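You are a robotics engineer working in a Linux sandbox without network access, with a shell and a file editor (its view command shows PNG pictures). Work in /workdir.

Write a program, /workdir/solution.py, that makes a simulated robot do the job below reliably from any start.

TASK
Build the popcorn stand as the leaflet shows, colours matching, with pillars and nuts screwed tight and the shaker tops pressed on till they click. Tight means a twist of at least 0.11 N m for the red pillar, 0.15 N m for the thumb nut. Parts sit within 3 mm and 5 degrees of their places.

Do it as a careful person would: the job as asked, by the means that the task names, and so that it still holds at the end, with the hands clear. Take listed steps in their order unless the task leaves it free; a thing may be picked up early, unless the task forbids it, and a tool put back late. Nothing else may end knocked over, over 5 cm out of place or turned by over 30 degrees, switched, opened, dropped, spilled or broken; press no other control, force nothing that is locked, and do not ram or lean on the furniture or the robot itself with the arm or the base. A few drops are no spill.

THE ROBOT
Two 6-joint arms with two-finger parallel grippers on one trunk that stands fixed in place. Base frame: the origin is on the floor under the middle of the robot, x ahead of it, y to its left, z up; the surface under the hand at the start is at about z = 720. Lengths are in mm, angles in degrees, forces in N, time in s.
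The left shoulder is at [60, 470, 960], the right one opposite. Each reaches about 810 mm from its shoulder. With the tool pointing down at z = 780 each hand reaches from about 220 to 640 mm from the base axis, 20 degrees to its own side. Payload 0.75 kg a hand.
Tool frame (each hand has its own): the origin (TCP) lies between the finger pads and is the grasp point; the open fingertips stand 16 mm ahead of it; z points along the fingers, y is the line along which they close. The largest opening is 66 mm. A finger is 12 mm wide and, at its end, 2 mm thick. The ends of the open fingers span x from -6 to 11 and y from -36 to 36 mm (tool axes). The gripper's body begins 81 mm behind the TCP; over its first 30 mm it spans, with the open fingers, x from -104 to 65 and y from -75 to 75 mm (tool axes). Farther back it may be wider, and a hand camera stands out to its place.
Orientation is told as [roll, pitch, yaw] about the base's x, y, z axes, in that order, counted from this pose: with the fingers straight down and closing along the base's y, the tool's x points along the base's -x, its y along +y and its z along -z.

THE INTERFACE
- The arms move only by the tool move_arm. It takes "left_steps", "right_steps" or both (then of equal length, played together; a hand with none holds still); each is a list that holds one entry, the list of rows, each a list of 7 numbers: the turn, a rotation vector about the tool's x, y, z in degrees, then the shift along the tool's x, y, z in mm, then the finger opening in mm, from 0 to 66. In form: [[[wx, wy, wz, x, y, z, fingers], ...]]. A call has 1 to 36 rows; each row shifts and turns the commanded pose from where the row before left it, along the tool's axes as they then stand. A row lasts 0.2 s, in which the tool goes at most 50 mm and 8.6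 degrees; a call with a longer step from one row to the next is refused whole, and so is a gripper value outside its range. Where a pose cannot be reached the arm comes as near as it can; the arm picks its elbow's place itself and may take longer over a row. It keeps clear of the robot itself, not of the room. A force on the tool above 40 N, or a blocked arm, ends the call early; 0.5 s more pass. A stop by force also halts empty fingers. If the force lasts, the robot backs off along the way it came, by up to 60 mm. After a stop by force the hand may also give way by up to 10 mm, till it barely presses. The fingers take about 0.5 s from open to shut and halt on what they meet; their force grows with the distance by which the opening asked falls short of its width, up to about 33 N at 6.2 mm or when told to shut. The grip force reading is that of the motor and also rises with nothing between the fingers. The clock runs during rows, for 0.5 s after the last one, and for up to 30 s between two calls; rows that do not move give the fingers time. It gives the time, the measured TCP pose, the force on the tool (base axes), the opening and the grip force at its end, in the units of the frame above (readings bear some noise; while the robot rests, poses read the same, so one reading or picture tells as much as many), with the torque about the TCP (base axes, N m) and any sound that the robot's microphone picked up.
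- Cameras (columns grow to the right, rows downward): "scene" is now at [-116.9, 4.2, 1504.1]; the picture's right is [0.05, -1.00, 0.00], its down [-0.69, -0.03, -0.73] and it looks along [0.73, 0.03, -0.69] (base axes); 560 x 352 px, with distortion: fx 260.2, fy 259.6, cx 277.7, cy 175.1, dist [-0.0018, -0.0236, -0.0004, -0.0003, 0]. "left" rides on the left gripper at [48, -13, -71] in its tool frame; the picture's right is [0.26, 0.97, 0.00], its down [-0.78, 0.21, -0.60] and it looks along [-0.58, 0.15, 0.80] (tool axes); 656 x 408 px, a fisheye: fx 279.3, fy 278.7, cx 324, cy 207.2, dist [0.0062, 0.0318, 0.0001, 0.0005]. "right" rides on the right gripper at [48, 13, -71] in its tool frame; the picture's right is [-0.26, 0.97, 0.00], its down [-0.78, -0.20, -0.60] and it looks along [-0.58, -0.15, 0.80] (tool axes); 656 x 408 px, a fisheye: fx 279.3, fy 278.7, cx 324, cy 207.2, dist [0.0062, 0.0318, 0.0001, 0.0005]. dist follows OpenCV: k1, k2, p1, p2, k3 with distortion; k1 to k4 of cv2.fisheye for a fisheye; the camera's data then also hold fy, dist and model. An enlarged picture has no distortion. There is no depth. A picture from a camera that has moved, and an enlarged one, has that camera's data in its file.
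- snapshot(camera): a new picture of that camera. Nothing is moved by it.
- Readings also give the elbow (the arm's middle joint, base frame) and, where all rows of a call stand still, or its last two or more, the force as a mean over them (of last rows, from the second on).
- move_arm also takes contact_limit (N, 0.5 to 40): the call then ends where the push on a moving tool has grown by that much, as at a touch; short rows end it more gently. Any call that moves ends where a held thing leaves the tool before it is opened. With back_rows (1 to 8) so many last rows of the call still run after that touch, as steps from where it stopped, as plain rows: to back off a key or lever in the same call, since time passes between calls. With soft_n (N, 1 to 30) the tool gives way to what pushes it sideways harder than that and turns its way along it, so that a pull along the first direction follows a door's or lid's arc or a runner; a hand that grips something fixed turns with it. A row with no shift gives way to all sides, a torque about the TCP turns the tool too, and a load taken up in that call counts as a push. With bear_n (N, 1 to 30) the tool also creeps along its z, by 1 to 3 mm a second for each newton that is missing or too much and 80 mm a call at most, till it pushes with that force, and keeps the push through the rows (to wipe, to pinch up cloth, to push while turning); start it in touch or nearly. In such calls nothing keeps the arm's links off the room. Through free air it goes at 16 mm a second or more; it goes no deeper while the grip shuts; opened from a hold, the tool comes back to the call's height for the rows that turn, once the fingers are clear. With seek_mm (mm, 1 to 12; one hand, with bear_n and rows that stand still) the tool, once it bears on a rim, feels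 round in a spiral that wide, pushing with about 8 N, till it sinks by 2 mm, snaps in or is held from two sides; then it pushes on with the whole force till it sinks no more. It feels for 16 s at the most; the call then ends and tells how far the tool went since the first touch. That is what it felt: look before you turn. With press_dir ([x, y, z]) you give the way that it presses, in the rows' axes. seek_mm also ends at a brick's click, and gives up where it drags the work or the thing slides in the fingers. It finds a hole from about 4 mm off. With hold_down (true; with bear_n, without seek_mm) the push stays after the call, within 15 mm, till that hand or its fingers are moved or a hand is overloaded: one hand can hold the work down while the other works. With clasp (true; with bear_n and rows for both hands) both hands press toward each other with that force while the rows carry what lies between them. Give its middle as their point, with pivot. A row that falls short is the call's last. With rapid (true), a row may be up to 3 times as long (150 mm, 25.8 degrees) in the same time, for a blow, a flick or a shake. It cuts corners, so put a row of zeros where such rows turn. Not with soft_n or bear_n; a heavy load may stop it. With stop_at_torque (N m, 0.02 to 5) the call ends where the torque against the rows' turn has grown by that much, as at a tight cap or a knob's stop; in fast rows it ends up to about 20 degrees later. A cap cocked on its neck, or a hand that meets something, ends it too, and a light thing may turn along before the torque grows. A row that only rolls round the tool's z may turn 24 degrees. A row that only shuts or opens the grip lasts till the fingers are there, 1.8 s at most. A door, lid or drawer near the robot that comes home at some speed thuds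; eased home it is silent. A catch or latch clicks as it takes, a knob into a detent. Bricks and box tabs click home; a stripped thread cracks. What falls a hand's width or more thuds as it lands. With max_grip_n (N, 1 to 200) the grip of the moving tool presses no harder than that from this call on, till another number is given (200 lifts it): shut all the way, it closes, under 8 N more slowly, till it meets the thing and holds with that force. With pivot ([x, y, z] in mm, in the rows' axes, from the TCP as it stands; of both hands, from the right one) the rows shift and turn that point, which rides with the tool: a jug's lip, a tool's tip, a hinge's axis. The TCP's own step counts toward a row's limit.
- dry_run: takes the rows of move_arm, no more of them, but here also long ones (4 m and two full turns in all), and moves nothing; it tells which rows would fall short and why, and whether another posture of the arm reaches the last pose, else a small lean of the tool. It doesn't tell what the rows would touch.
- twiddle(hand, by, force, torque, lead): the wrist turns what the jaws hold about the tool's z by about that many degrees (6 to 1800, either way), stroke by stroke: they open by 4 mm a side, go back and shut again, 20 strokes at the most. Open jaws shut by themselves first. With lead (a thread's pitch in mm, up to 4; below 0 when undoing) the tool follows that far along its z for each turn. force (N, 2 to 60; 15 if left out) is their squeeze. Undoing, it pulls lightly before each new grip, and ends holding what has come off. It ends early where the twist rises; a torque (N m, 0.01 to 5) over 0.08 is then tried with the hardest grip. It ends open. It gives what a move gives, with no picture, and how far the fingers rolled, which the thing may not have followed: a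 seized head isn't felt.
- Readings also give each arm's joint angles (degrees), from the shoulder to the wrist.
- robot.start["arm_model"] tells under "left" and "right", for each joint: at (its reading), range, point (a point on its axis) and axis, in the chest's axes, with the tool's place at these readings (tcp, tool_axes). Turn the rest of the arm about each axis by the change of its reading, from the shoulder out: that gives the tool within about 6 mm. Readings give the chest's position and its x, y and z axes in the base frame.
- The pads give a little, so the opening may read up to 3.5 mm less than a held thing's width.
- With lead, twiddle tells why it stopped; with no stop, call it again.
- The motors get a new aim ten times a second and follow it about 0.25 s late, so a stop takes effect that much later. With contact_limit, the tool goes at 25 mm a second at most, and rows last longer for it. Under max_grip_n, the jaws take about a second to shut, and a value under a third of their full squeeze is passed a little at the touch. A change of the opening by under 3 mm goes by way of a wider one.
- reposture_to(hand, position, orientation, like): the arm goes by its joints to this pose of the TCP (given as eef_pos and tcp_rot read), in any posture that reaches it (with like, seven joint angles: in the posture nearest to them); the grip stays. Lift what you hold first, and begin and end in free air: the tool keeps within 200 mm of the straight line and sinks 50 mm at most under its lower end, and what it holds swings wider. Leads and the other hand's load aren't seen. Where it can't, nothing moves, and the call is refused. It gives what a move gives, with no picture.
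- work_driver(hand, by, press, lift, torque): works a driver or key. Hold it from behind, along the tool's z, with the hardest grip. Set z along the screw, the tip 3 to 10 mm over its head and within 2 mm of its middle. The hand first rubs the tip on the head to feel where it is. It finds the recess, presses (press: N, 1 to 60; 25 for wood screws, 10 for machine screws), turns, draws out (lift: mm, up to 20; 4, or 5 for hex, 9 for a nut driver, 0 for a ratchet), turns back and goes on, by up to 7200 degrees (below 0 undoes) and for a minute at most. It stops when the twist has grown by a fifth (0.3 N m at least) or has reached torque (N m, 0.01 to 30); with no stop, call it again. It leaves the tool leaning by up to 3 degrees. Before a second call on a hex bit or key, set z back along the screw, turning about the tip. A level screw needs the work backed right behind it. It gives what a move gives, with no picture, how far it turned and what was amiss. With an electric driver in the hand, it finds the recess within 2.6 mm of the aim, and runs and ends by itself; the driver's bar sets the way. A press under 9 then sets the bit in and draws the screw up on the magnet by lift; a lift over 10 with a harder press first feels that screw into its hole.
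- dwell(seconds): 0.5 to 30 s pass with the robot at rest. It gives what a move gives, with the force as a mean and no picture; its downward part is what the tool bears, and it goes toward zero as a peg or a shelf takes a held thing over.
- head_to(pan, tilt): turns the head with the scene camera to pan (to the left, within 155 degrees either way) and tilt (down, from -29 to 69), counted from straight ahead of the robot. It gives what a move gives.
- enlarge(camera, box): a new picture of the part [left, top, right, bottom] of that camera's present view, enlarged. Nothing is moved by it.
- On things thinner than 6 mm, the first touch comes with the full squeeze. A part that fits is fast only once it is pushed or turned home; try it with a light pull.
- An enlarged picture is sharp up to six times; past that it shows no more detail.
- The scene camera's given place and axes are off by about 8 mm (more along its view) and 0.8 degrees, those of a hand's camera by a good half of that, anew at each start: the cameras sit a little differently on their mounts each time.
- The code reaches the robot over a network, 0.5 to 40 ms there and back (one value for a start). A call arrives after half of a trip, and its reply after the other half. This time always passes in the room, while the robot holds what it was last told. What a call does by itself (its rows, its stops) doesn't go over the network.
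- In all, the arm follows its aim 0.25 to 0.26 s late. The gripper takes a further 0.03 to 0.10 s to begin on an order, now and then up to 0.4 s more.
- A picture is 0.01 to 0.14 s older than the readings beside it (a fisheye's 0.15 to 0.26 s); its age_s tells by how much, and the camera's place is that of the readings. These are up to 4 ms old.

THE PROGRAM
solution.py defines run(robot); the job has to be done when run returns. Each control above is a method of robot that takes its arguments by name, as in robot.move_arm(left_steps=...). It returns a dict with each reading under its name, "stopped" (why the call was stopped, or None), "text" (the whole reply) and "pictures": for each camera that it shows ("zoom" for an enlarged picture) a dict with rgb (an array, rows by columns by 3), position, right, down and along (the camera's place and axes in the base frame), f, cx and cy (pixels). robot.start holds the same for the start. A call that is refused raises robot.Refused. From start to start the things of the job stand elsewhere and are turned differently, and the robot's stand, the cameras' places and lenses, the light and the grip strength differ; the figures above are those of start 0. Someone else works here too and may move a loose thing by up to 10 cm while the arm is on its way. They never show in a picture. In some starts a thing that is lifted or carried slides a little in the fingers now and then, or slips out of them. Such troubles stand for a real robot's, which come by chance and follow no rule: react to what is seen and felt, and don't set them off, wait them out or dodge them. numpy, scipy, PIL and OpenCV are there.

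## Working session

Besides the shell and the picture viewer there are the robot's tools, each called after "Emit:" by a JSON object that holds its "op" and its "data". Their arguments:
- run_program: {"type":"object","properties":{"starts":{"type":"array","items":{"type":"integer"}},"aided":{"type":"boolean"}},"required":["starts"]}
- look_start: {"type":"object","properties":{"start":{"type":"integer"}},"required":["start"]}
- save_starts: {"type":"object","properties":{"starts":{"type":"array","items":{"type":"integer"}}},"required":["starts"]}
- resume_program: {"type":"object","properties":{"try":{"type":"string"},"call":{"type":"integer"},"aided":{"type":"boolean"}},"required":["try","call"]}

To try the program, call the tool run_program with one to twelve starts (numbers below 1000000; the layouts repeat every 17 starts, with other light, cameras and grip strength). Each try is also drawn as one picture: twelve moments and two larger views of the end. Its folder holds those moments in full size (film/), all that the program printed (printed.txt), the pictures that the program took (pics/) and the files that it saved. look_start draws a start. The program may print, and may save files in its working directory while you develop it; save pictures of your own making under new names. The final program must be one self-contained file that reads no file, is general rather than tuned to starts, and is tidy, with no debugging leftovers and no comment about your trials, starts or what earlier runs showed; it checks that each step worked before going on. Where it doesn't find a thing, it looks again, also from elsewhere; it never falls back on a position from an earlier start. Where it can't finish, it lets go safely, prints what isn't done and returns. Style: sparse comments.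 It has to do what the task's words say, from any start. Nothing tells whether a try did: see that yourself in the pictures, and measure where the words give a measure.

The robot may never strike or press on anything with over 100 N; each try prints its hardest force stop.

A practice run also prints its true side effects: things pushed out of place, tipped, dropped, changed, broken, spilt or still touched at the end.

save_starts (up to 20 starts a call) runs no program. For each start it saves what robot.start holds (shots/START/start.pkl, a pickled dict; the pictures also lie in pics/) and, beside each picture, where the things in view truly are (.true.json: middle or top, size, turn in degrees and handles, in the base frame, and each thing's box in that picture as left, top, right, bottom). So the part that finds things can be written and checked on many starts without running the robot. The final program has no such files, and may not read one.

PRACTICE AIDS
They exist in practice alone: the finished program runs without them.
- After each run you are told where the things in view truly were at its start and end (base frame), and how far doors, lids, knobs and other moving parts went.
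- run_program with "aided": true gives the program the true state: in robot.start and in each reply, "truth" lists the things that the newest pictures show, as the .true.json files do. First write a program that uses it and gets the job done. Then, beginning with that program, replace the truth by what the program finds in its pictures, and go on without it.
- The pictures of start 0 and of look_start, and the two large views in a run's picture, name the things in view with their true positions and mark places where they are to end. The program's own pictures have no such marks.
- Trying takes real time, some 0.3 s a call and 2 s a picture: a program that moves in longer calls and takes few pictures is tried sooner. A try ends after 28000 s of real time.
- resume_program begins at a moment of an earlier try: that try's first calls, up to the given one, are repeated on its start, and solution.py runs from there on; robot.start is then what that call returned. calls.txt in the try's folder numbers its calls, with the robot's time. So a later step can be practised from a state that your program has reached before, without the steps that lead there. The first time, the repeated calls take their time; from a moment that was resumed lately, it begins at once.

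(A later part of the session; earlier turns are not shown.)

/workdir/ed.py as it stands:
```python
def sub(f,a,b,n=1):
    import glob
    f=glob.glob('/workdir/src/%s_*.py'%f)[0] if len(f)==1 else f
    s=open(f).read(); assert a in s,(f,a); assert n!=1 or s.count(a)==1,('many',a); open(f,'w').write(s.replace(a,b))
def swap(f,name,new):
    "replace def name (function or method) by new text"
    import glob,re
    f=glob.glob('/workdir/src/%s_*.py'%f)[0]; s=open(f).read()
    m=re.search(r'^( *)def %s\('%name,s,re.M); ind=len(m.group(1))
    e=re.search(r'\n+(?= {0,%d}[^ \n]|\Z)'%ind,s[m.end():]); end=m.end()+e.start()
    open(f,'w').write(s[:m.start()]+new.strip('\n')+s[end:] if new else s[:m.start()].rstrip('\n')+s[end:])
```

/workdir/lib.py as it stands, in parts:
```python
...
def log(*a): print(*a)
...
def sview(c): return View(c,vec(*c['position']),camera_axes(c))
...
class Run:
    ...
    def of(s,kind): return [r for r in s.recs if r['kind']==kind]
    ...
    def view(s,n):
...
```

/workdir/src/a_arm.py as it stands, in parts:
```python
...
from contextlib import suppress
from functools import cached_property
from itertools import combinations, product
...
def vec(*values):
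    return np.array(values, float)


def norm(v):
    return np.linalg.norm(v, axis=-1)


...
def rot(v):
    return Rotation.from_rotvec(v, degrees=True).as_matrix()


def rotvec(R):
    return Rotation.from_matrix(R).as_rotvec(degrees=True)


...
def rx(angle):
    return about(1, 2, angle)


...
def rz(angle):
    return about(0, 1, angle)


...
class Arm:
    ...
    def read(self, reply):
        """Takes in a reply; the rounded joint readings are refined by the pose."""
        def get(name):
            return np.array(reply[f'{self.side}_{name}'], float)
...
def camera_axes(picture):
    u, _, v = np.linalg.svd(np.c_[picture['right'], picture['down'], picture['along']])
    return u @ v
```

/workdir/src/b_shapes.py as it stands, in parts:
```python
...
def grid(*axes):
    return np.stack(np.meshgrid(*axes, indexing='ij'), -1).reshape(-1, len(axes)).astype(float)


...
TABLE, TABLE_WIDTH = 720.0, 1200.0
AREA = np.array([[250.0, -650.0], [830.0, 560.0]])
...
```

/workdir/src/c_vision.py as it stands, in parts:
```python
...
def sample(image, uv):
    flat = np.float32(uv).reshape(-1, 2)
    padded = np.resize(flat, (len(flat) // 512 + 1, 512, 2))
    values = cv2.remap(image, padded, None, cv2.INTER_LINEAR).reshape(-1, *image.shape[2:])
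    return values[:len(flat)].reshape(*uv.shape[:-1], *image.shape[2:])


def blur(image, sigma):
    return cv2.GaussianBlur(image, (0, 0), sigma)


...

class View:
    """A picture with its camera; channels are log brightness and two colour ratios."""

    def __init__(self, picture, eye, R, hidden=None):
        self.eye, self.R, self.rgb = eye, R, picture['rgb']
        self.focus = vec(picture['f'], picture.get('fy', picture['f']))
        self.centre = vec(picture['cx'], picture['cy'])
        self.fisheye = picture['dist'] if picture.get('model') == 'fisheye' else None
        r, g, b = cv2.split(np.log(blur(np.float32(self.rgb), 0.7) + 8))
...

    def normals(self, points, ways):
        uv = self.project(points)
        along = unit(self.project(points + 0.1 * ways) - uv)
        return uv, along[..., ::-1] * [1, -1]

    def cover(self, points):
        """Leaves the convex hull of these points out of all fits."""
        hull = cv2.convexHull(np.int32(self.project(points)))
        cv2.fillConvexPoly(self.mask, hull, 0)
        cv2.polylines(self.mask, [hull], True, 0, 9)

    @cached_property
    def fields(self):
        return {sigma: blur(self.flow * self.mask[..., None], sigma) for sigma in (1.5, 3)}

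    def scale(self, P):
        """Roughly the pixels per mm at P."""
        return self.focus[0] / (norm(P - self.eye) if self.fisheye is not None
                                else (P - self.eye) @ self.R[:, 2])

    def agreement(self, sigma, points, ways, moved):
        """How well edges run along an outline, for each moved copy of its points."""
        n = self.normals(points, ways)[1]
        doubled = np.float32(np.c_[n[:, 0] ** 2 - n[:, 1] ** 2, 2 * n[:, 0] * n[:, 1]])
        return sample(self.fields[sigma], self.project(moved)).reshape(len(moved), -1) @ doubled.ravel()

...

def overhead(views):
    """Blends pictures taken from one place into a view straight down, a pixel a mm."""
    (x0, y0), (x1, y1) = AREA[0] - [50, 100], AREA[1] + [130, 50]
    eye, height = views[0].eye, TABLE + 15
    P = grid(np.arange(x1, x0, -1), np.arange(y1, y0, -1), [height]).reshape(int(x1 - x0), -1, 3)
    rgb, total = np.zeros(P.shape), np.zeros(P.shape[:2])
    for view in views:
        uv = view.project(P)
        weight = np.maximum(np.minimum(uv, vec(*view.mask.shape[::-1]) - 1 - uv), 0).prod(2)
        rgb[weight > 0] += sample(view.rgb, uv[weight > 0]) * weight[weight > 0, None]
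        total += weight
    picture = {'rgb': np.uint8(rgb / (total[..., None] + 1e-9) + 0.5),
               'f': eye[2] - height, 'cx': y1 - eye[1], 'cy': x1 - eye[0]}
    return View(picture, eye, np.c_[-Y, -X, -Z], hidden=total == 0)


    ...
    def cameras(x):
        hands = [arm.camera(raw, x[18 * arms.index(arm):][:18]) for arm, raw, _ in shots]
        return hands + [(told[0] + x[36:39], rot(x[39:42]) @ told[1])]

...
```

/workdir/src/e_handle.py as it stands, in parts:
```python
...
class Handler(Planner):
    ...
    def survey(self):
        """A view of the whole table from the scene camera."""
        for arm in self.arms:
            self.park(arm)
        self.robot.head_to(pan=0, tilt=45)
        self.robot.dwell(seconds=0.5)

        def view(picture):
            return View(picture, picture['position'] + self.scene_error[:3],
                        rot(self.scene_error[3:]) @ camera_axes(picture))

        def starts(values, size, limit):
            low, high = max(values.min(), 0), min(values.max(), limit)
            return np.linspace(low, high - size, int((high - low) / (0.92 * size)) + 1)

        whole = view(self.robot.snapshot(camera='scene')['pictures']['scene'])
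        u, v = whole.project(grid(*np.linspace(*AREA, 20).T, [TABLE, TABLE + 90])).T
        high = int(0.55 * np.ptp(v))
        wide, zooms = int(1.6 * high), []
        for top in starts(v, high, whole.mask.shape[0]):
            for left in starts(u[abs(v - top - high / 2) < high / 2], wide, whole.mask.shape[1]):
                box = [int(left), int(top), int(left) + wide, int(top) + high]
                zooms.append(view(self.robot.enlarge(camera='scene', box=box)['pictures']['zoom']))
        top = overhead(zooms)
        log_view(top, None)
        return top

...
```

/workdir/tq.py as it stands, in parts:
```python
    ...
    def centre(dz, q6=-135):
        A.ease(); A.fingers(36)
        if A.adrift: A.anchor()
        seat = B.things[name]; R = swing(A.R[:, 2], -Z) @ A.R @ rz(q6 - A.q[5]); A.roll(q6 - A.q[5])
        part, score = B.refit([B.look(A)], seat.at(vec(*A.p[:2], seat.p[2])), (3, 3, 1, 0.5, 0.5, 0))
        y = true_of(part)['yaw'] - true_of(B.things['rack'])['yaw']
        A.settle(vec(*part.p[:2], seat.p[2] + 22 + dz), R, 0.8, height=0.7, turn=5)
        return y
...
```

```bash
cd /workdir; cat build.py; cat ed.py; cat tn.py
```

```text
"""build.py final | dev [until=NAME] [most=N] [from=RUN:STEPNAME|RUN:call] [test=file]"""
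import sys,glob,re,pickle,base64,ast
src=''.join(open(f).read() for f in sorted(glob.glob('/workdir/src/[a-z]_*.py')))
def records(run):
    with open(glob.glob('/workdir/runs/%s*'%run)[0]+'/rec.pkl','rb') as f:
        while True:
            try: yield pickle.load(f)
            except EOFError: return
if __name__=='__main__':
  if sys.argv[1]=='final':
    src=''.join(l for l in src.splitlines(True) if not re.match(r'\s*log(_\w+)?\(',l) and '#dbg' not in l)
    print('long lines',[i+1 for i,l in enumerate(src.splitlines()) if len(l)>104])
  else:
    src+=open('/workdir/src/dbg.py').read()
    for k,v in (a.split('=') for a in sys.argv[2:]):
        if k=='from':
            run,at=v.split(':'); r=next(r for r in records(run) if r['kind']=='state' and at in(r['step'][-1],str(r['n'])))
            print('resume at call',r['n']); src+='G["state"]=%r\n'%base64.b64encode(pickle.dumps(r))
        elif k=='test': src+=open(v).read()+'\nG["test"]=test\n'
        else: src+='G[%r]=%r\n'%(k,int(v) if v.isdigit() else v)
  ast.parse(src); open('/workdir/solution.py','w').write(src); print(len(src.splitlines()),'lines')
def sub(f,a,b,n=1):
    import glob
    f=glob.glob('/workdir/src/%s_*.py'%f)[0] if len(f)==1 else f
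    s=open(f).read(); assert a in s,(f,a); assert n!=1 or s.count(a)==1,('many',a); open(f,'w').write(s.replace(a,b))
def swap(f,name,new):
    "replace def name (function or method) by new text"
    import glob,re
    f=glob.glob('/workdir/src/%s_*.py'%f)[0]; s=open(f).read()
    m=re.search(r'^( *)def %s\('%name,s,re.M); ind=len(m.group(1))
    e=re.search(r'\n+(?= {0,%d}[^ \n]|\Z)'%ind,s[m.end():]); end=m.end()+e.start()
    open(f,'w').write(s[:m.start()]+new.strip('\n')+s[end:] if new else s[:m.start()].rstrip('\n')+s[end:])
"""tn.py RUN.. : true turn of the nuts stroke by stroke near the end"""
from lib import *
for a in sys.argv[1:]:
  for d in sorted(glob.glob('runs/%s*'%a)):
    R=Run(d[5:])
    for name in ('left nut','right nut'):
        st=[s['n'] for s in R.of('state') if s['step'][-1]==name]
        if not st: continue
        nx=next((s['n'] for s in R.of('state') if s['n']>st[-1]),9999)
        ev=[r for r in R.recs if st[0]<r['n']<nx+60]
        mv=[m for m in ev if m['kind']=='move' and m['who'][:2]==['roll','stroke'] and m['n']<nx]
        if not mv: continue
        o=[];y0=None;last=None;tot=0;prev=None;pend='';hand=0
        for r in ev:
            if r['kind']=='move':
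                if r['who'][0]=='roll' and r['who'][1] in('stroke','screw') and r['n']<nx:
                    dq=r['raw'][5]-prev; hand+=dq; pend+='%d:%.2f%s '%(dq,r['torque'][2],'D' if r['p'][2]<812.3 else '')
                if r['side']==name.split()[0]: prev=r['raw'][5]
            if r['kind']=='view':
                b=[t for t in r['truth'] if 'rack' in t['name']]; c=[t for t in r['truth'] if 'nut' in t['name'] and norm(vec(*t['centre'][:2])-mv[0]['p'][:2])<30]
                if b and c:
                    y=b[0]['yaw']-c[0]['yaw']
                    if r['n']>mv[0]['n'] and pend:
                        tot+=hand+wrap(y-last-hand); o.append('%s>%d'%(pend,tot-2160)); pend='';hand=0
                    last=y
        k=next((i for i,x in enumerate(o) if int(x.split('>')[1])>-30),0)
        print(d[-4:],name[0],' | '.join(o[k:]))
```

```bash
cd /workdir && export OMP_NUM_THREADS=1 OPENBLAS_NUM_THREADS=1 && cp -r src src_bak_040 && python tn.py 040 && cat lib.py && free -m && nproc && df -h /workdir | tail -1
```

```text
1005 l 268:0.08 >-5 | 16:-0.16 >12 | 15:-0.21D 1:0.26D 2:0.28D >20
1005 r 269:0.14 >-4 | 10:-0.02 >-3 | 23:0.10D >10 | 6:-0.15 >21 | 7:-0.04D 2:0.36D >27
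1006 l 268:0.04 >-14 | 21:-0.10 >7 | 22:0.20D >14 | 6:-0.18 >2 | 22:0.21D >14 | 5:-0.25 >7 | 22:0.20D >15 | 5:-0.21 >9 | 22:0.19D >16 | 3:-0.19 >8 | 16:-0.20D 2:0.15D 3:0.15D 2:0.26D >19
1006 r 268:0.02 >-11 | 9:-0.05 >-7 | 23:0.14D >4 | 25:-0.15 >5 | 22:0.39D >19 | 4:-0.16 >19 | 22:0.21D >42 | 4:-0.24 >42 | 22:-0.02D 3:0.22D 2:0.23D 2:0.22D >53
1008 l 269:0.05 >-19 | 23:-0.17 >5 | 22:0.28D >6 | 3:-0.10 >-6 | 22:0.10D >7 | 3:-0.11 >0 | 22:0.20D >6 | 4:-0.16 >-4 | 22:0.00D 3:0.15D 3:0.16D 2:0.12D >15
1008 r 268:0.17 >-1 | 6:-0.16 >7 | 17:-0.09D 1:0.27D 3:0.31D >25
1013 l 268:0.16 >3 | 10:-0.16 >14 | 21:0.20D >34 | 18:-0.21 >34 | 21:0.24D >34 | 19:-0.18 >35 | 22:0.13D >35 | 3:-0.19 >35 | 22:0.21D >36 | 30:-0.16 >36 | 23:0.14D >36 | 5:-0.08 >36 | 21:-0.03D 3:0.21D 3:0.18D 3:0.17D >43
1013 r 267:0.19 >4 | 3:-0.12 >10 | 22:0.28D >29 | 91:-0.06 >29
1016 l 269:0.13 >-4 | 8:-0.18 >6 | 21:0.16D >26 | 6:-0.19 >18 | 21:-0.04D 2:0.35D >23
1016 r 268:0.09 >-5 | 14:-0.15 >12 | 17:-0.10D 2:0.32D >21
1017 l 269:0.16 >2 | 6:-0.23 >14 | 8:-0.13D 1:0.32D >22
1017 r 269:0.15 >-7 | 19:-0.14 >3 | 22:0.21D >24 | 2:-0.32 >25 | 22:0.23D >48 | 3:-0.28 >48 | 22:0.22D >49 | 3:-0.18 >49 | 2:-0.18D 2:0.22D 3:0.15D 2:0.17D >46
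1018 l 264:-0.16 >5 | 8:-0.15D 2:0.25D 3:0.23D 3:0.24D >24
1018 r 264:0.04 >-1898 | 269:0.08 >-1639 | 269:0.00 >-1370 | 269:0.04 >-1100 | 269:0.11 >-832 | 268:0.03 >-564 | 269:0.06 >-295
1019 l 268:0.03 >-7 | 14:-0.16 >7 | 21:0.28D >19 | 4:-0.20 >13 | 22:0.21D >22 | 4:-0.26 >14 | 22:0.17D >23 | 3:-0.25 >15 | 22:0.22D >24 | 6:-0.28 >18 | 22:0.23D >22 | 3:-0.20 >15 | 22:0.14D 4:0.18D 2:0.18D 2:0.22D >33
1019 r 269:0.01 >-14 | 24:-0.20 >12 | 22:0.26D >14 | 2:-0.14 >3 | 21:0.22D >14 | 17:-0.15 >12 | 23:0.02D >23 | 1:-0.08 >23 | 22:0.26D >45 | 8:-0.26 >45 | 7:-0.21D 2:0.26D 2:0.23D 2:0.27D >53
import os,pickle,types,json,glob,sys,time
for f in sorted(glob.glob('/workdir/src/[a-z]_*.py')): exec(compile(open(f).read(),f,'exec'))
from maps import things as true_things
np.set_printoptions(precision=2, suppress=True, linewidth=220)
def log(*a): print(*a)
def log_move(*a): pass
def pic(f):
    c=json.load(open(f[:-4]+'.json')); c['rgb']=cv2.imread(f)[...,::-1].copy(); return c
def sview(c): return View(c,vec(*c['position']),camera_axes(c))
def zooms(s): return [sview(pic(f)) for f in sorted(glob.glob(glob.glob('/workdir/runs/02[45]_start%d'%s)[0]+'/pics/*zoom.png'))] if s>33 else [sview(c) for c in pickle.load(open('/workdir/runs/005_start%d/survey.pkl'%s,'rb'))[1:7]]
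def draw(im,view,thing,col=(0,255,0),others=(),k=1):
    for u in view.project(thing.outline(view.eye,others)[0]): cv2.circle(im,tuple(np.int32(((u+.5)*k-.5).round())),1 if k>1 else 0,col,-1)
def show(ims,cols,k=1,out='/workdir/v/a.png'):
    h=max(i.shape[0] for i in ims); w=max(i.shape[1] for i in ims); M=np.zeros((-(-len(ims)//cols)*h,cols*w,3),np.uint8)
    for n,i in enumerate(ims): M[n//cols*h:n//cols*h+i.shape[0],n%cols*w:n%cols*w+i.shape[1]]=i
    cv2.imwrite(out,cv2.resize(M[...,::-1],None,fx=k,fy=k,interpolation=cv2.INTER_AREA))
_d=open('/workdir/src/dbg.py').read(); exec(_d[_d.index('SH = '):_d.index('def rec(')])
from build import records
class Run:
    def __init__(s,name):
        s.dir=glob.glob('/workdir/runs/%s*'%name)[0]; s.recs=[unpack(r) for r in records(name)]; s.by={r['n']:r for r in s.recs if r['kind'] in('view','top')}; s.c={}; s.casts={}
        fs=sorted([f for f in glob.glob(s.dir+'/pics/*t.png') if '/000_' not in f],key=lambda f:int(f.split('/')[-1].split('_')[0])); vs=s.of('view')
        if len(fs)!=len(vs): print('pics',len(fs),'views',len(vs))
        s.files={r['n']:f for r,f in zip(vs,fs[-len(vs):] if len(fs)>len(vs) else fs)}
    def of(s,kind): return [r for r in s.recs if r['kind']==kind]
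    def cast(s,side):
        if side not in s.casts: s.casts[side]=np.median([s.view(v).cast for v in s.of('cal')[-1]['shots'] if s.by[v['V']]['side']==side],0)
        return s.casts[side]
    def view(s,n):
        n=n['V'] if isinstance(n,dict) else n
        if n not in s.c:
            r=s.by[n]
            if r['kind']=='top':
                rgb=cv2.imread(s.dir+'/top%d.png'%n)[...,::-1].copy(); c=next((c for c in s.of('cal') if c['top']['V']==n),r); v=View(dict(rgb=rgb,f=r['f'],cx=r['c'][0],cy=r['c'][1]),c['eye'],c['Rc'],rgb.sum(2)==0)
            else:
                A=types.SimpleNamespace(camera=lambda *a:(r['eye'],r['Rc']),raw=r['raw'],errors=r['errors'],width=r['width'],R=r['R'],p=r['p'],sign=1 if r['side']=='left' else -1,cast=s.cast(r['side']) if n>s.of('cal')[-1]['n'] else None)
                v=hand_view(A,pic(s.files[n]))
            v.rec=r; s.c[n]=v
            if len(s.c)>40: s.c.pop(next(iter(s.c)))
        return s.c[n]
def crop(view,thing,others=(),size=300,pad=1.25,also=(),mask=False):
    u=view.project(thing.cloud); c=(u.min(0)+u.max(0))/2; k=size/(np.ptp(u,axis=0).max()*pad)
    rgb=np.uint8(view.rgb*(.6+.4*view.mask[...,None])+(1-view.mask[...,None])*[50,0,50]) if mask else view.rgb
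    im=cv2.warpAffine(rgb,np.c_[np.eye(2)*k,size/2-k*c],(size,size),flags=cv2.INTER_CUBIC)
    for t,col in [(a,(255,0,255)) for a in also]+[(thing,(0,255,0))]:
        for u in view.project(t.outline(view.eye,others)[0]): cv2.circle(im,tuple(np.int32(((u-c)*k+size/2).round())),1,col,-1)
    return im
def restore(R,n):
    "a Builder in the state of the step before call n"
    S=[s for s in R.of('state') if s['n']<=n][-1]
    class Rob:
        start=pickle.load(open('/workdir/runs/025_start46/d.pkl','rb'))['start']
        class Refused(Exception): pass
    B=Builder(Rob()); vars(B).update(S['B']); B.things=dict(B.things)
    for A,a in zip(B.arms,S['arms']): vars(A).update(a)
    return B
               total        used        free      shared  buff/cache   available
Mem:            3984         391        3377          13         453        3592
Swap:              0           0           0
1
/dev/vda        252G  5.6G   76G   7% /
```

```bash
cd /workdir && ls runs/040_start1005 && cat runs/040_start1005/printed.txt | head -40; cat turn.py; cat mv.sh; cat lg.sh; cat sm.py
```

```text
calls.txt
film
film.png
log.txt
pics
printed.txt
rec.pkl
solution.py
top15.png
top196.png
top93.png
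t 1691.2 ['849 the sign is not home and fast', '1143 the red shaker is no longer where it was']
"""turn.py RUN.. : true turn of screwed parts beyond whole turns"""
from lib import *
for a in sys.argv[1:]:
  for d in sorted(glob.glob('runs/%s*'%a)):
    R=Run(d[5:]); o=[]; F=re.findall(r'roll<st.* w \S+ (\S+)',open(d+'/log.txt').read()) if (re:=__import__('re')) else 0
    if not F: continue
    for name in list(SEATS)[:5]:
        if name=='rack': continue
        st=[s['n'] for s in R.of('state') if s['step'][-1]==name]
        if not st: continue
        nx=next((s['n'] for s in R.of('state') if s['n']>st[-1]),9999)
        mv=[m for m in R.of('move') if st[0]<m['n']<nx and m['who'][0]=='roll']
        if not mv: continue
        ys=[]
        for r in R.of('view'):
            b=[t for t in r['truth'] if 'base' in t['name'] or 'rack' in t['name'] and t['centre'][2]>780]
            c=[t for t in r['truth'] if name.split()[1] in t['name'] and norm(vec(*t['centre'][:2])-mv[0]['p'][:2])<30]
            if b and c and st[0]<r['n']: ys.append((r['n'],c[0]['yaw']-b[0]['yaw']))
        y0=[y for n,y in ys if n<mv[0]['n']]; y1=[y for n,y in ys if n>mv[-1]['n']]
        T=sorted(m['torque'][2] for m in mv)
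        if y0 and y1: o.append('%s %+d (%+d) T%.2f,%.2f'%(name[0]+name.split()[1][0],wrap(y0[-1]-y1[0]),wrap(y1[0]-y1[-1]),T[-1],T[-2]))
    print(d[5:],'F',F[0],' | '.join(o))
# compact moves
M=1 W=400 bash lg.sh $1 $2 $3 | grep -v "look<" | sed -E 's/ t [0-9.]+ p / /; s/; the commanded pose is now the measured one//; s/ \((left|right) hand\)//; s/stopped_at/st/; s/ tilt 0//' | cut -c1-${W:-190}
# lg.sh RUN [from to] : non-move lines ; lm.sh for moves
f=$(ls -d runs/$1* | head -1)/log.txt
awk -v a=${2:-0} -v b=${3:-999999} -v m=${M:-0} '$1=="."{n=$2; if(!m) next} n>=a&&n<=b' $f | tr -s ' ' | sed 's/\[ /[/g; s/ \]/]/g; s/np.float64//g; s/array//g; s/\.\([] ]\)/\1/g' | cut -c1-${W:-170}
"""sm.py RUN : one line per step"""
import sys,glob,re
for d in sorted(glob.glob('runs/%s*'%sys.argv[1])):
    print('==',d); cur=None; out=[]
    for l in open(d+'/log.txt'):
        w=l.split()
        if not w: continue
        if w[0]=='STEP': cur=['%s %s@%s'%(' '.join(w[7:]) or w[6],w[1],w[3].split('.')[0])]; out.append(cur)
        elif w[0]=='insert':
            if cur[-1].startswith('peck'): cur.pop()
            cur.append('peck%d'%(1+int(re.search(r' (\d+) \[',l).group(1))))
        elif w[0]=='shift': cur.append('shift(%s)'%re.match(r'\s*shift ([a-z ]*?) (\(|None)',l).group(1)+'!'*('None' in l))
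        elif w[0]=='drag': cur.append('drag')
        elif w[0]=='stroke':
            cur.append(w[-2][0]+w[-1])
        elif w[0]=='spot':
            s=float(re.search(r' (\d\.\d\d) ',l).group(1)); e=re.search(r'ERR \[(.*?)\]',l); e=max(abs(float(x)) for x in e.group(1).split()) if e else -1
            if (s<.5 or e>14) and sum(c.startswith('?') for c in cur)<4: cur.append('?%s:%s %.2f e%d'%(w[1],re.match(r'\s*spot \d+ ([a-z ]*)',l).group(1).strip(),s,e))
        elif w[0]=='on':
            n=re.findall(r'-?\d+\.\d*(?:e-?\d+)?',l); n=list(map(float,n))
            if (n[0]<.55 or max(map(abs,n[1:4]))>2.5 or n[4]>3) and not cur[0].startswith('review'): cur.append('seat %s (%.0f %.0f %.0f) a%.1f'%tuple(n[:5]))
        elif w[0]=='doubtful': cur.append(l.strip())
        elif w[0]=='SETBACK': cur.append('**'+' '.join(w[1:])[:70])
        elif w[0]=='END': out.append([l.strip()])
        elif w[0]=='.' and 'stopped ' in l.replace('stopped_at','') and 'torque grew' not in l: cur.append('stop'+w[1])
        elif 'Error' in l: cur.append(l.strip())
    print(' | '.join(' '.join(c).replace(' peck1 ',' ').removesuffix(' peck1') for c in out))
```

```bash
cd /workdir && export OMP_NUM_THREADS=1 OPENBLAS_NUM_THREADS=1 && python - <<'E'
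from ed import *
s=open('src/c_vision.py').read()
a=s.index('class View:'); b=s.index('    def normals(')
s=s[:a]+'''class Camera:
    """A picture and the place that it was taken from."""

    def __init__(self, picture, eye, R):
        self.eye, self.R, self.rgb = eye, R, picture['rgb']
        self.size = vec(*self.rgb.shape[1::-1])
        self.focus = vec(picture['f'], picture.get('fy', picture['f']))
        self.centre = vec(picture['cx'], picture['cy'])
        self.fisheye = picture['dist'] if picture.get('model') == 'fisheye' else None

    def project(self, P, eye=None, R=None):
        d = (P - (self.eye if eye is None else eye)) @ (self.R if R is None else R)
        if self.fisheye is None:
            return d[..., :2] / np.maximum(d[..., 2:], 1) * self.focus + self.centre
        r = np.hypot(d[..., :1], d[..., 1:2]) + 1e-9
        a = np.arctan2(r, d[..., 2:])
        bent = a * np.polyval([*self.fisheye[::-1], 1], np.minimum(a * a, 2))
        return d[..., :2] * (bent / r) * self.focus + self.centre


class View(Camera):
    """A picture made ready for fits; channels are log brightness and two colour ratios."""

    def __init__(self, picture, eye, R, hidden=None):
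        super().__init__(picture, eye, R)
        mix = np.array([[1 / 3, 1 / 3, 1 / 3], [2.5, -2.5, 0], [0, -1.5, 1.5]])
        self.image = cv2.transform(np.log(blur(np.float32(self.rgb), 0.7) + 8), mix)
        self.mask = np.ones_like(self.image[..., 0]) if hidden is None else np.float32(~hidden)
        if self.fisheye is not None:
            v, u = np.indices(self.mask.shape, sparse=True)
            self.mask *= np.hypot(u - self.centre[0], v - self.centre[1]) < 1.13 * self.focus[0]
        self.mask[[0, -1]] = self.mask[:, [0, -1]] = 0
        self.mask = cv2.erode(self.mask, np.ones((5, 5)))
        flow = 0
        for channel in cv2.split(blur(self.image, 0.8)):
            gx, gy = (cv2.Sobel(channel, -1, *d) / 8 for d in ((1, 0), (0, 1)))
            flow += cv2.merge([gx * gx - gy * gy, 2 * gx * gy])
        self.faint = 0.008 + 1.5 * np.sqrt(np.median(norm(flow)[self.mask > 0]))
        self.flow = np.float32(flow / (norm(flow)[..., None] + self.faint ** 2))

'''+s[b:]
open('src/c_vision.py','w').write(s)
swap('c','overhead','''
def overhead(cameras):
    """Blends pictures taken from one place into a view straight down, a pixel a mm."""
    (x0, y0), (x1, y1) = AREA[0] - [50, 100], AREA[1] + [130, 50]
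    eye, height, strips = cameras[0].eye, TABLE + 15, []
    for xs in np.array_split(np.arange(x1, x0, -1), 20):
        P = grid(xs, np.arange(y1, y0, -1), [height]).reshape(len(xs), -1, 3)
        rgb, total = 0, 1e-9
        for camera in cameras:
            uv = camera.project(P)
            weight = np.maximum(np.minimum(uv, camera.size - 1 - uv), 0).prod(2, keepdims=True)
            rgb, total = rgb + sample(camera.rgb, uv) * weight, total + weight
        strips.append(np.uint8(rgb / total + 0.5))
    picture = {'rgb': np.vstack(strips), 'f': eye[2] - height, 'cx': y1 - eye[1], 'cy': x1 - eye[0]}
    return View(picture, eye, np.c_[-Y, -X, -Z], hidden=~picture['rgb'].any(2))
''')
sub('e','''        def view(picture):
            return View(picture, picture['position'] + self.scene_error[:3],
                        rot(self.scene_error[3:]) @ camera_axes(picture))
''','''        def camera(picture):
            return Camera(picture, picture['position'] + self.scene_error[:3],
                          rot(self.scene_error[3:]) @ camera_axes(picture))
''')
sub('e',"whole = view(self","whole = camera(self")
sub('e',"zooms.append(view(","zooms.append(camera(")
sub('e',"whole.mask.shape[0]","whole.size[1]")
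sub('e',"whole.mask.shape[1]","whole.size[0]")
# fields: one small cache for all views
sub('c','''    @cached_property
    def fields(self):
        return {sigma: blur(self.flow * self.mask[..., None], sigma) for sigma in (1.5, 3)}
''','''    @lru_cache(maxsize=6)
    def field(self, sigma):
        return blur(self.flow * self.mask[..., None], sigma)
''')
sub('c',"self.fields[sigma]","self.field(sigma)")
sub('a',"import cached_property","import cached_property, lru_cache")
sub('lib.py',"def sview(c): return View(","def sview(c): return Camera(")
E
grep -n "fields" *.py src/*.py | head; python tmem.py
```

```text
solution.py:679:    def fields(self):
solution.py:691:        return sample(self.fields[sigma], self.project(moved)).reshape(len(moved), -1) @ doubled.ravel()
import 99 peak 99 cpu 0.8
24 (350, 560, 3)
zooms 109 peak 109 cpu 0.9
overhead 158 peak 182 cpu 2.5
freed 158 peak 182 cpu 2.5
(760, 1360)
base 160 peak 182 cpu 6.8
   found rack [541. 308. 740.] -89.4 0.98
   found sign [647. 308. 724.] -90.0 0.79
   found right board [ 543. -289.  717.] -88.9 0.79
   found leaflet [688.  11. 715.] -89.2 0.83
fixtures 160 peak 182 cpu 8.0
blue tub 235 peak 235 cpu 8.7
yellow tub 235 peak 235 cpu 9.1
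red tub 235 peak 235 cpu 9.5
blue shaker 235 peak 235 cpu 9.9
yellow shaker 235 peak 235 cpu 10.3
red shaker 235 peak 235 cpu 10.7
blue top 235 peak 235 cpu 11.0
yellow top 235 peak 235 cpu 11.4
red top 235 peak 235 cpu 11.7
left pillar 235 peak 235 cpu 12.1
right pillar 235 peak 235 cpu 12.3
left nut 235 peak 235 cpu 13.4
right nut 235 peak 235 cpu 14.6
```

```bash
cd /workdir && export OMP_NUM_THREADS=1 OPENBLAS_NUM_THREADS=1 && bash mv.sh 040_start1006 1388 1425; grep -h "found leaflet" runs/040_start10*/log.txt | awk 'NR%2==0'; python - <<'E'
from lib import *
for s in (1005,1006,1008,1013,1016,1017,1018,1019):
    R=Run('040_start%d'%s); S=R.of('state')[1]['B']['things']['leaflet']
    t=[t for t in R.of('top')[0]['truth'] if 'leaf' in t['name']] or [t for v in R.of('view') for t in v['truth'] if 'leaf' in t['name']]
    print(s,S.p.round(1),rotvec(S.R@(rz(-90)@rx(64)).T).round(1),{k:v for k,v in t[0].items() if k!='box'} if t else None)
E
```

```text
 fit 1389 spot blue shaker 0.78 d [-0.8 -0.3 1.4] r [0.7 0.6 0] ERR [-6.8 -5.4 2]
 spot 1389 blue shaker 0.78 [763.2 -269.4 755] tilt 2 ERR [-6.8 -5.4 2]
 fit 1389 spot yellow shaker 0.66 d [1.9 -1 -0.1] r [1.2 0.8 -0] ERR [-4.9 -4.1 3.3]
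 spot 1389 yellow shaker 0.66 [608.1 -348.1 765.3] tilt 1 ERR [-4.9 -4.1 3.3]
 shift blue shaker ('right', (8.0), ([445., -290., 762]), 0)
  1390 r travel<go 19 [714.1 -285.5 812] z [39.3 13.8] q6 -17 F [1.5 0 2.3] T [0.03 0.18 0] w 65.7 0.1 
 fit 1393 grip blue shaker 0.69 d [0.8 1.6 -4.1] r [0.1 0.5 0] ERR [-6 -3.9 -2.1]
  1394 r slide<grip 3 [740.2 -275.2 784.7] z [38.4 14] q6 -13 F [-12.7 -4.2 3.3] T [0.05 -0.15 -0.06] w 65.7 0.2 
 fit 1397 grip blue shaker 0.74 d [-0.8 0.1 -0.3] r [-0.3 -0.4 0] ERR [-6 -3.7 -2.4]
  1398 r fingers<grip 2 [740.7 -273.6 784.6] z [38 14.3] q6 -14 F [-7.7 -1.7 2] T [0.06 -0.12 -0.03] w 57.7 0.0 
  1399 r slide<grip 4 [763.8 -266.2 781.5] z [38.9 14.3] q6 -11 F [-26.6 -7.6 9.6] T [0.1 -0.16 -0.01] w 57.7 0.0 
  1400 r settle<grip 1 [764.5 -267 782.2] z [39.1 14] q6 -10 F [-27 -7.1 10.4] T [-0.01 0.17 -0.01] w 57.7 0.0 
  1401 r settle<grip 1 [765.9 -268.3 783.3] z [39.4 13.6] q6 -9 F [-13.9 -4.2 8.9] T [0.03 0.17 0.04] w 57.7 0.0 
  1402 r settle<grip 1 [765.8 -268.2 783.2] z [39.4 13.6] q6 -9 F [-9.8 -2.5 9] T [-0.11 0.14 0.06] w 57.7 0.3 
  1403 r settle<grip 1 [763.5 -267.2 779.7] z [39 14] q6 -9 F [-16.8 -4.2 8] T [-0.01 -0.19 -0.03] w 57.7 0.1 
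  1404 r settle<grip 1 [764.9 -268.5 781.6] z [39.2 13.6] q6 -8 F [-28.5 -7.2 9.9] T [0.03 0.22 0.02] w 57.7 0.1 
  1405 r settle<grip 1 [766.1 -268.3 783.1] z [39.5 13.6] q6 -8 F [-15.9 -4.2 10.3] T [-0.03 0.19 0] w 57.7 0.1 
SETBACK 1405 the fingers did not get round the blue shaker
  1406 r let_go<recover 1 [765.8 -267.8 783.6] z [39.5 13.8] q6 -9 F [-1.7 -0.7 0.1] T [0.11 -0.11 -0.03] w 57.7 0.1 
  1407 r fingers<let_go 2 [765.8 -267.3 783.6] z [39.5 13.8] q6 -9 F [-0.3 0.7 0.3] T [-0.08 -0.18 0.02] w 65.7 0.0 
  1408 r withdraw<recover 6 [727.2 -280.5 812.9] z [38.9 13.8] q6 -13 F [14.1 3 -4.4] T [0.06 0.17 0.02] w 65.7 0.1 
STEP 1408 t 2369.3 real 3164 mount blue shaker
  1410 r travel<go 26 [292.5 2.2 930.9] z [16.4 -8.7] q6 -79 F [1.9 3.7 2.9] T [-0.14 0.12 -0.07] w 65.7 0.1 
 fit 1412 spot base 0.71 d [-0.4 0.2 -0.5] r [-0.3 0.7 -0] ERR [-6.3 -4.2 -1] yaw 0.4
 spot 1412 base 0.71 [308.7 -20.2 729.5] tilt 1 ERR [-6.3 -4.2 -1] yaw 0.4
  1413 r travel<go 13 [694.7 -218.1 869.9] z [37.2 -19.1] q6 -102 F [3.3 2.1 1.3] T [-0.04 0.1 -0.1] w 65.7 0.1 
 fit 1416 spot blue shaker 0.76 d [1.3 -0.8 1.9] r [-0.2 -0.1 -0] ERR [-4.5 -4.7 -0.5]
 spot 1416 blue shaker 0.76 [765.5 -268.7 752.5] ERR [-4.5 -4.7 -0.5] tilt 0
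 shift blue shaker ('right', (7.3), ([445., -290., 762]), 0)
  1417 r travel<go 31 [711.8 -289.6 808.7] z [41.3 14.7] q6 -34 F [-7.3 0.5 4.9] T [0.04 0.18 0.08] w 65.7 0.1 
 fit 1420 grip blue shaker 0.73 d [-1.3 3.4 -0.8] r [0.4 -0.5 0] ERR [-5.8 -1.2 -1.3]
  1421 r slide<grip 3 [735.8 -274.9 784.9] z [41.3 14.9] q6 -22 F [-10.8 -0.5 4.6] T [-0.03 -0.19 -0.01] w 65.7 0.0 
 fit 1423 grip blue shaker 0.52 d [-0.7 -1.1 -1.1] r [-0.2 0.2 -0] ERR [-6.1 -2.3 -2.4]
  1424 r fingers<grip 2 [736.2 -273.9 784.2] z [41.4 15] q6 -22 F [-6.8 -1 4] T [-0.04 0.18 0.07] w 57.7 0.0 
  1425 r slide<grip 4 [756.9 -268.3 765.9] z [41.3 15] q6 -16 F [-13.6 -2.1 3.9] T [0.01 -0.1 -0.04] w 57.7 0.1 
   found leaflet [691.   4. 723.] -89.2 0.88
   found leaflet [686. -10. 723.] -90.0 0.84
   found leaflet [ 694. -110.  722.] -90.5 0.75
   found leaflet [696.  -6. 722.] -90.4 0.79
   found leaflet [686.  -2. 723.] -89.8 0.86
   found leaflet [692.  -4. 722.] -90.2 0.87
   found leaflet [697.  -7. 720.] -92.0 0.66
   found leaflet [705. -93. 723.] -89.3 0.86
   found leaflet [690.  -4. 723.] -89.8 0.87
1005 [690.7   4.4 722.7] [-0.1  0.5  0.8] None
1006 [686.3  -9.7 722.8] [ 0.   0.4 -0. ] {'name': 'leaflet', 'centre': [786.0, -5.0, 853.0], 'size': [420.0, 193.0, 265.0], 'yaw': -90.0, 'tilt': 0, 'foot_top_z': [720.0, 985.0]}
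1008 [ 694.1 -110.4  722.2] [-0.1  0.3 -0.5] None
1013 [686.3  -2.3 723.3] [0.  0.5 0.2] {'name': 'leaflet', 'centre': [786.0, -5.0, 853.0], 'size': [420.0, 193.0, 265.0], 'yaw': -90.0, 'tilt': 0, 'foot_top_z': [720.0, 985.0]}
1016 [692.4  -4.3 722.1] [ 0.   0.4 -0.2] None
1017 [697.4  -7.3 720. ] [-0.2  0.1 -2. ] None
1018 [704.9 -93.4 722.9] [-0.1  0.3  0.7] {'name': 'leaflet', 'centre': [789.0, -98.0, 853.0], 'size': [420.0, 193.0, 265.0], 'yaw': -89.0, 'tilt': 0, 'foot_top_z': [720.0, 985.0]}
1019 [689.6  -3.8 722.9] [0.  0.5 0.2] None
```

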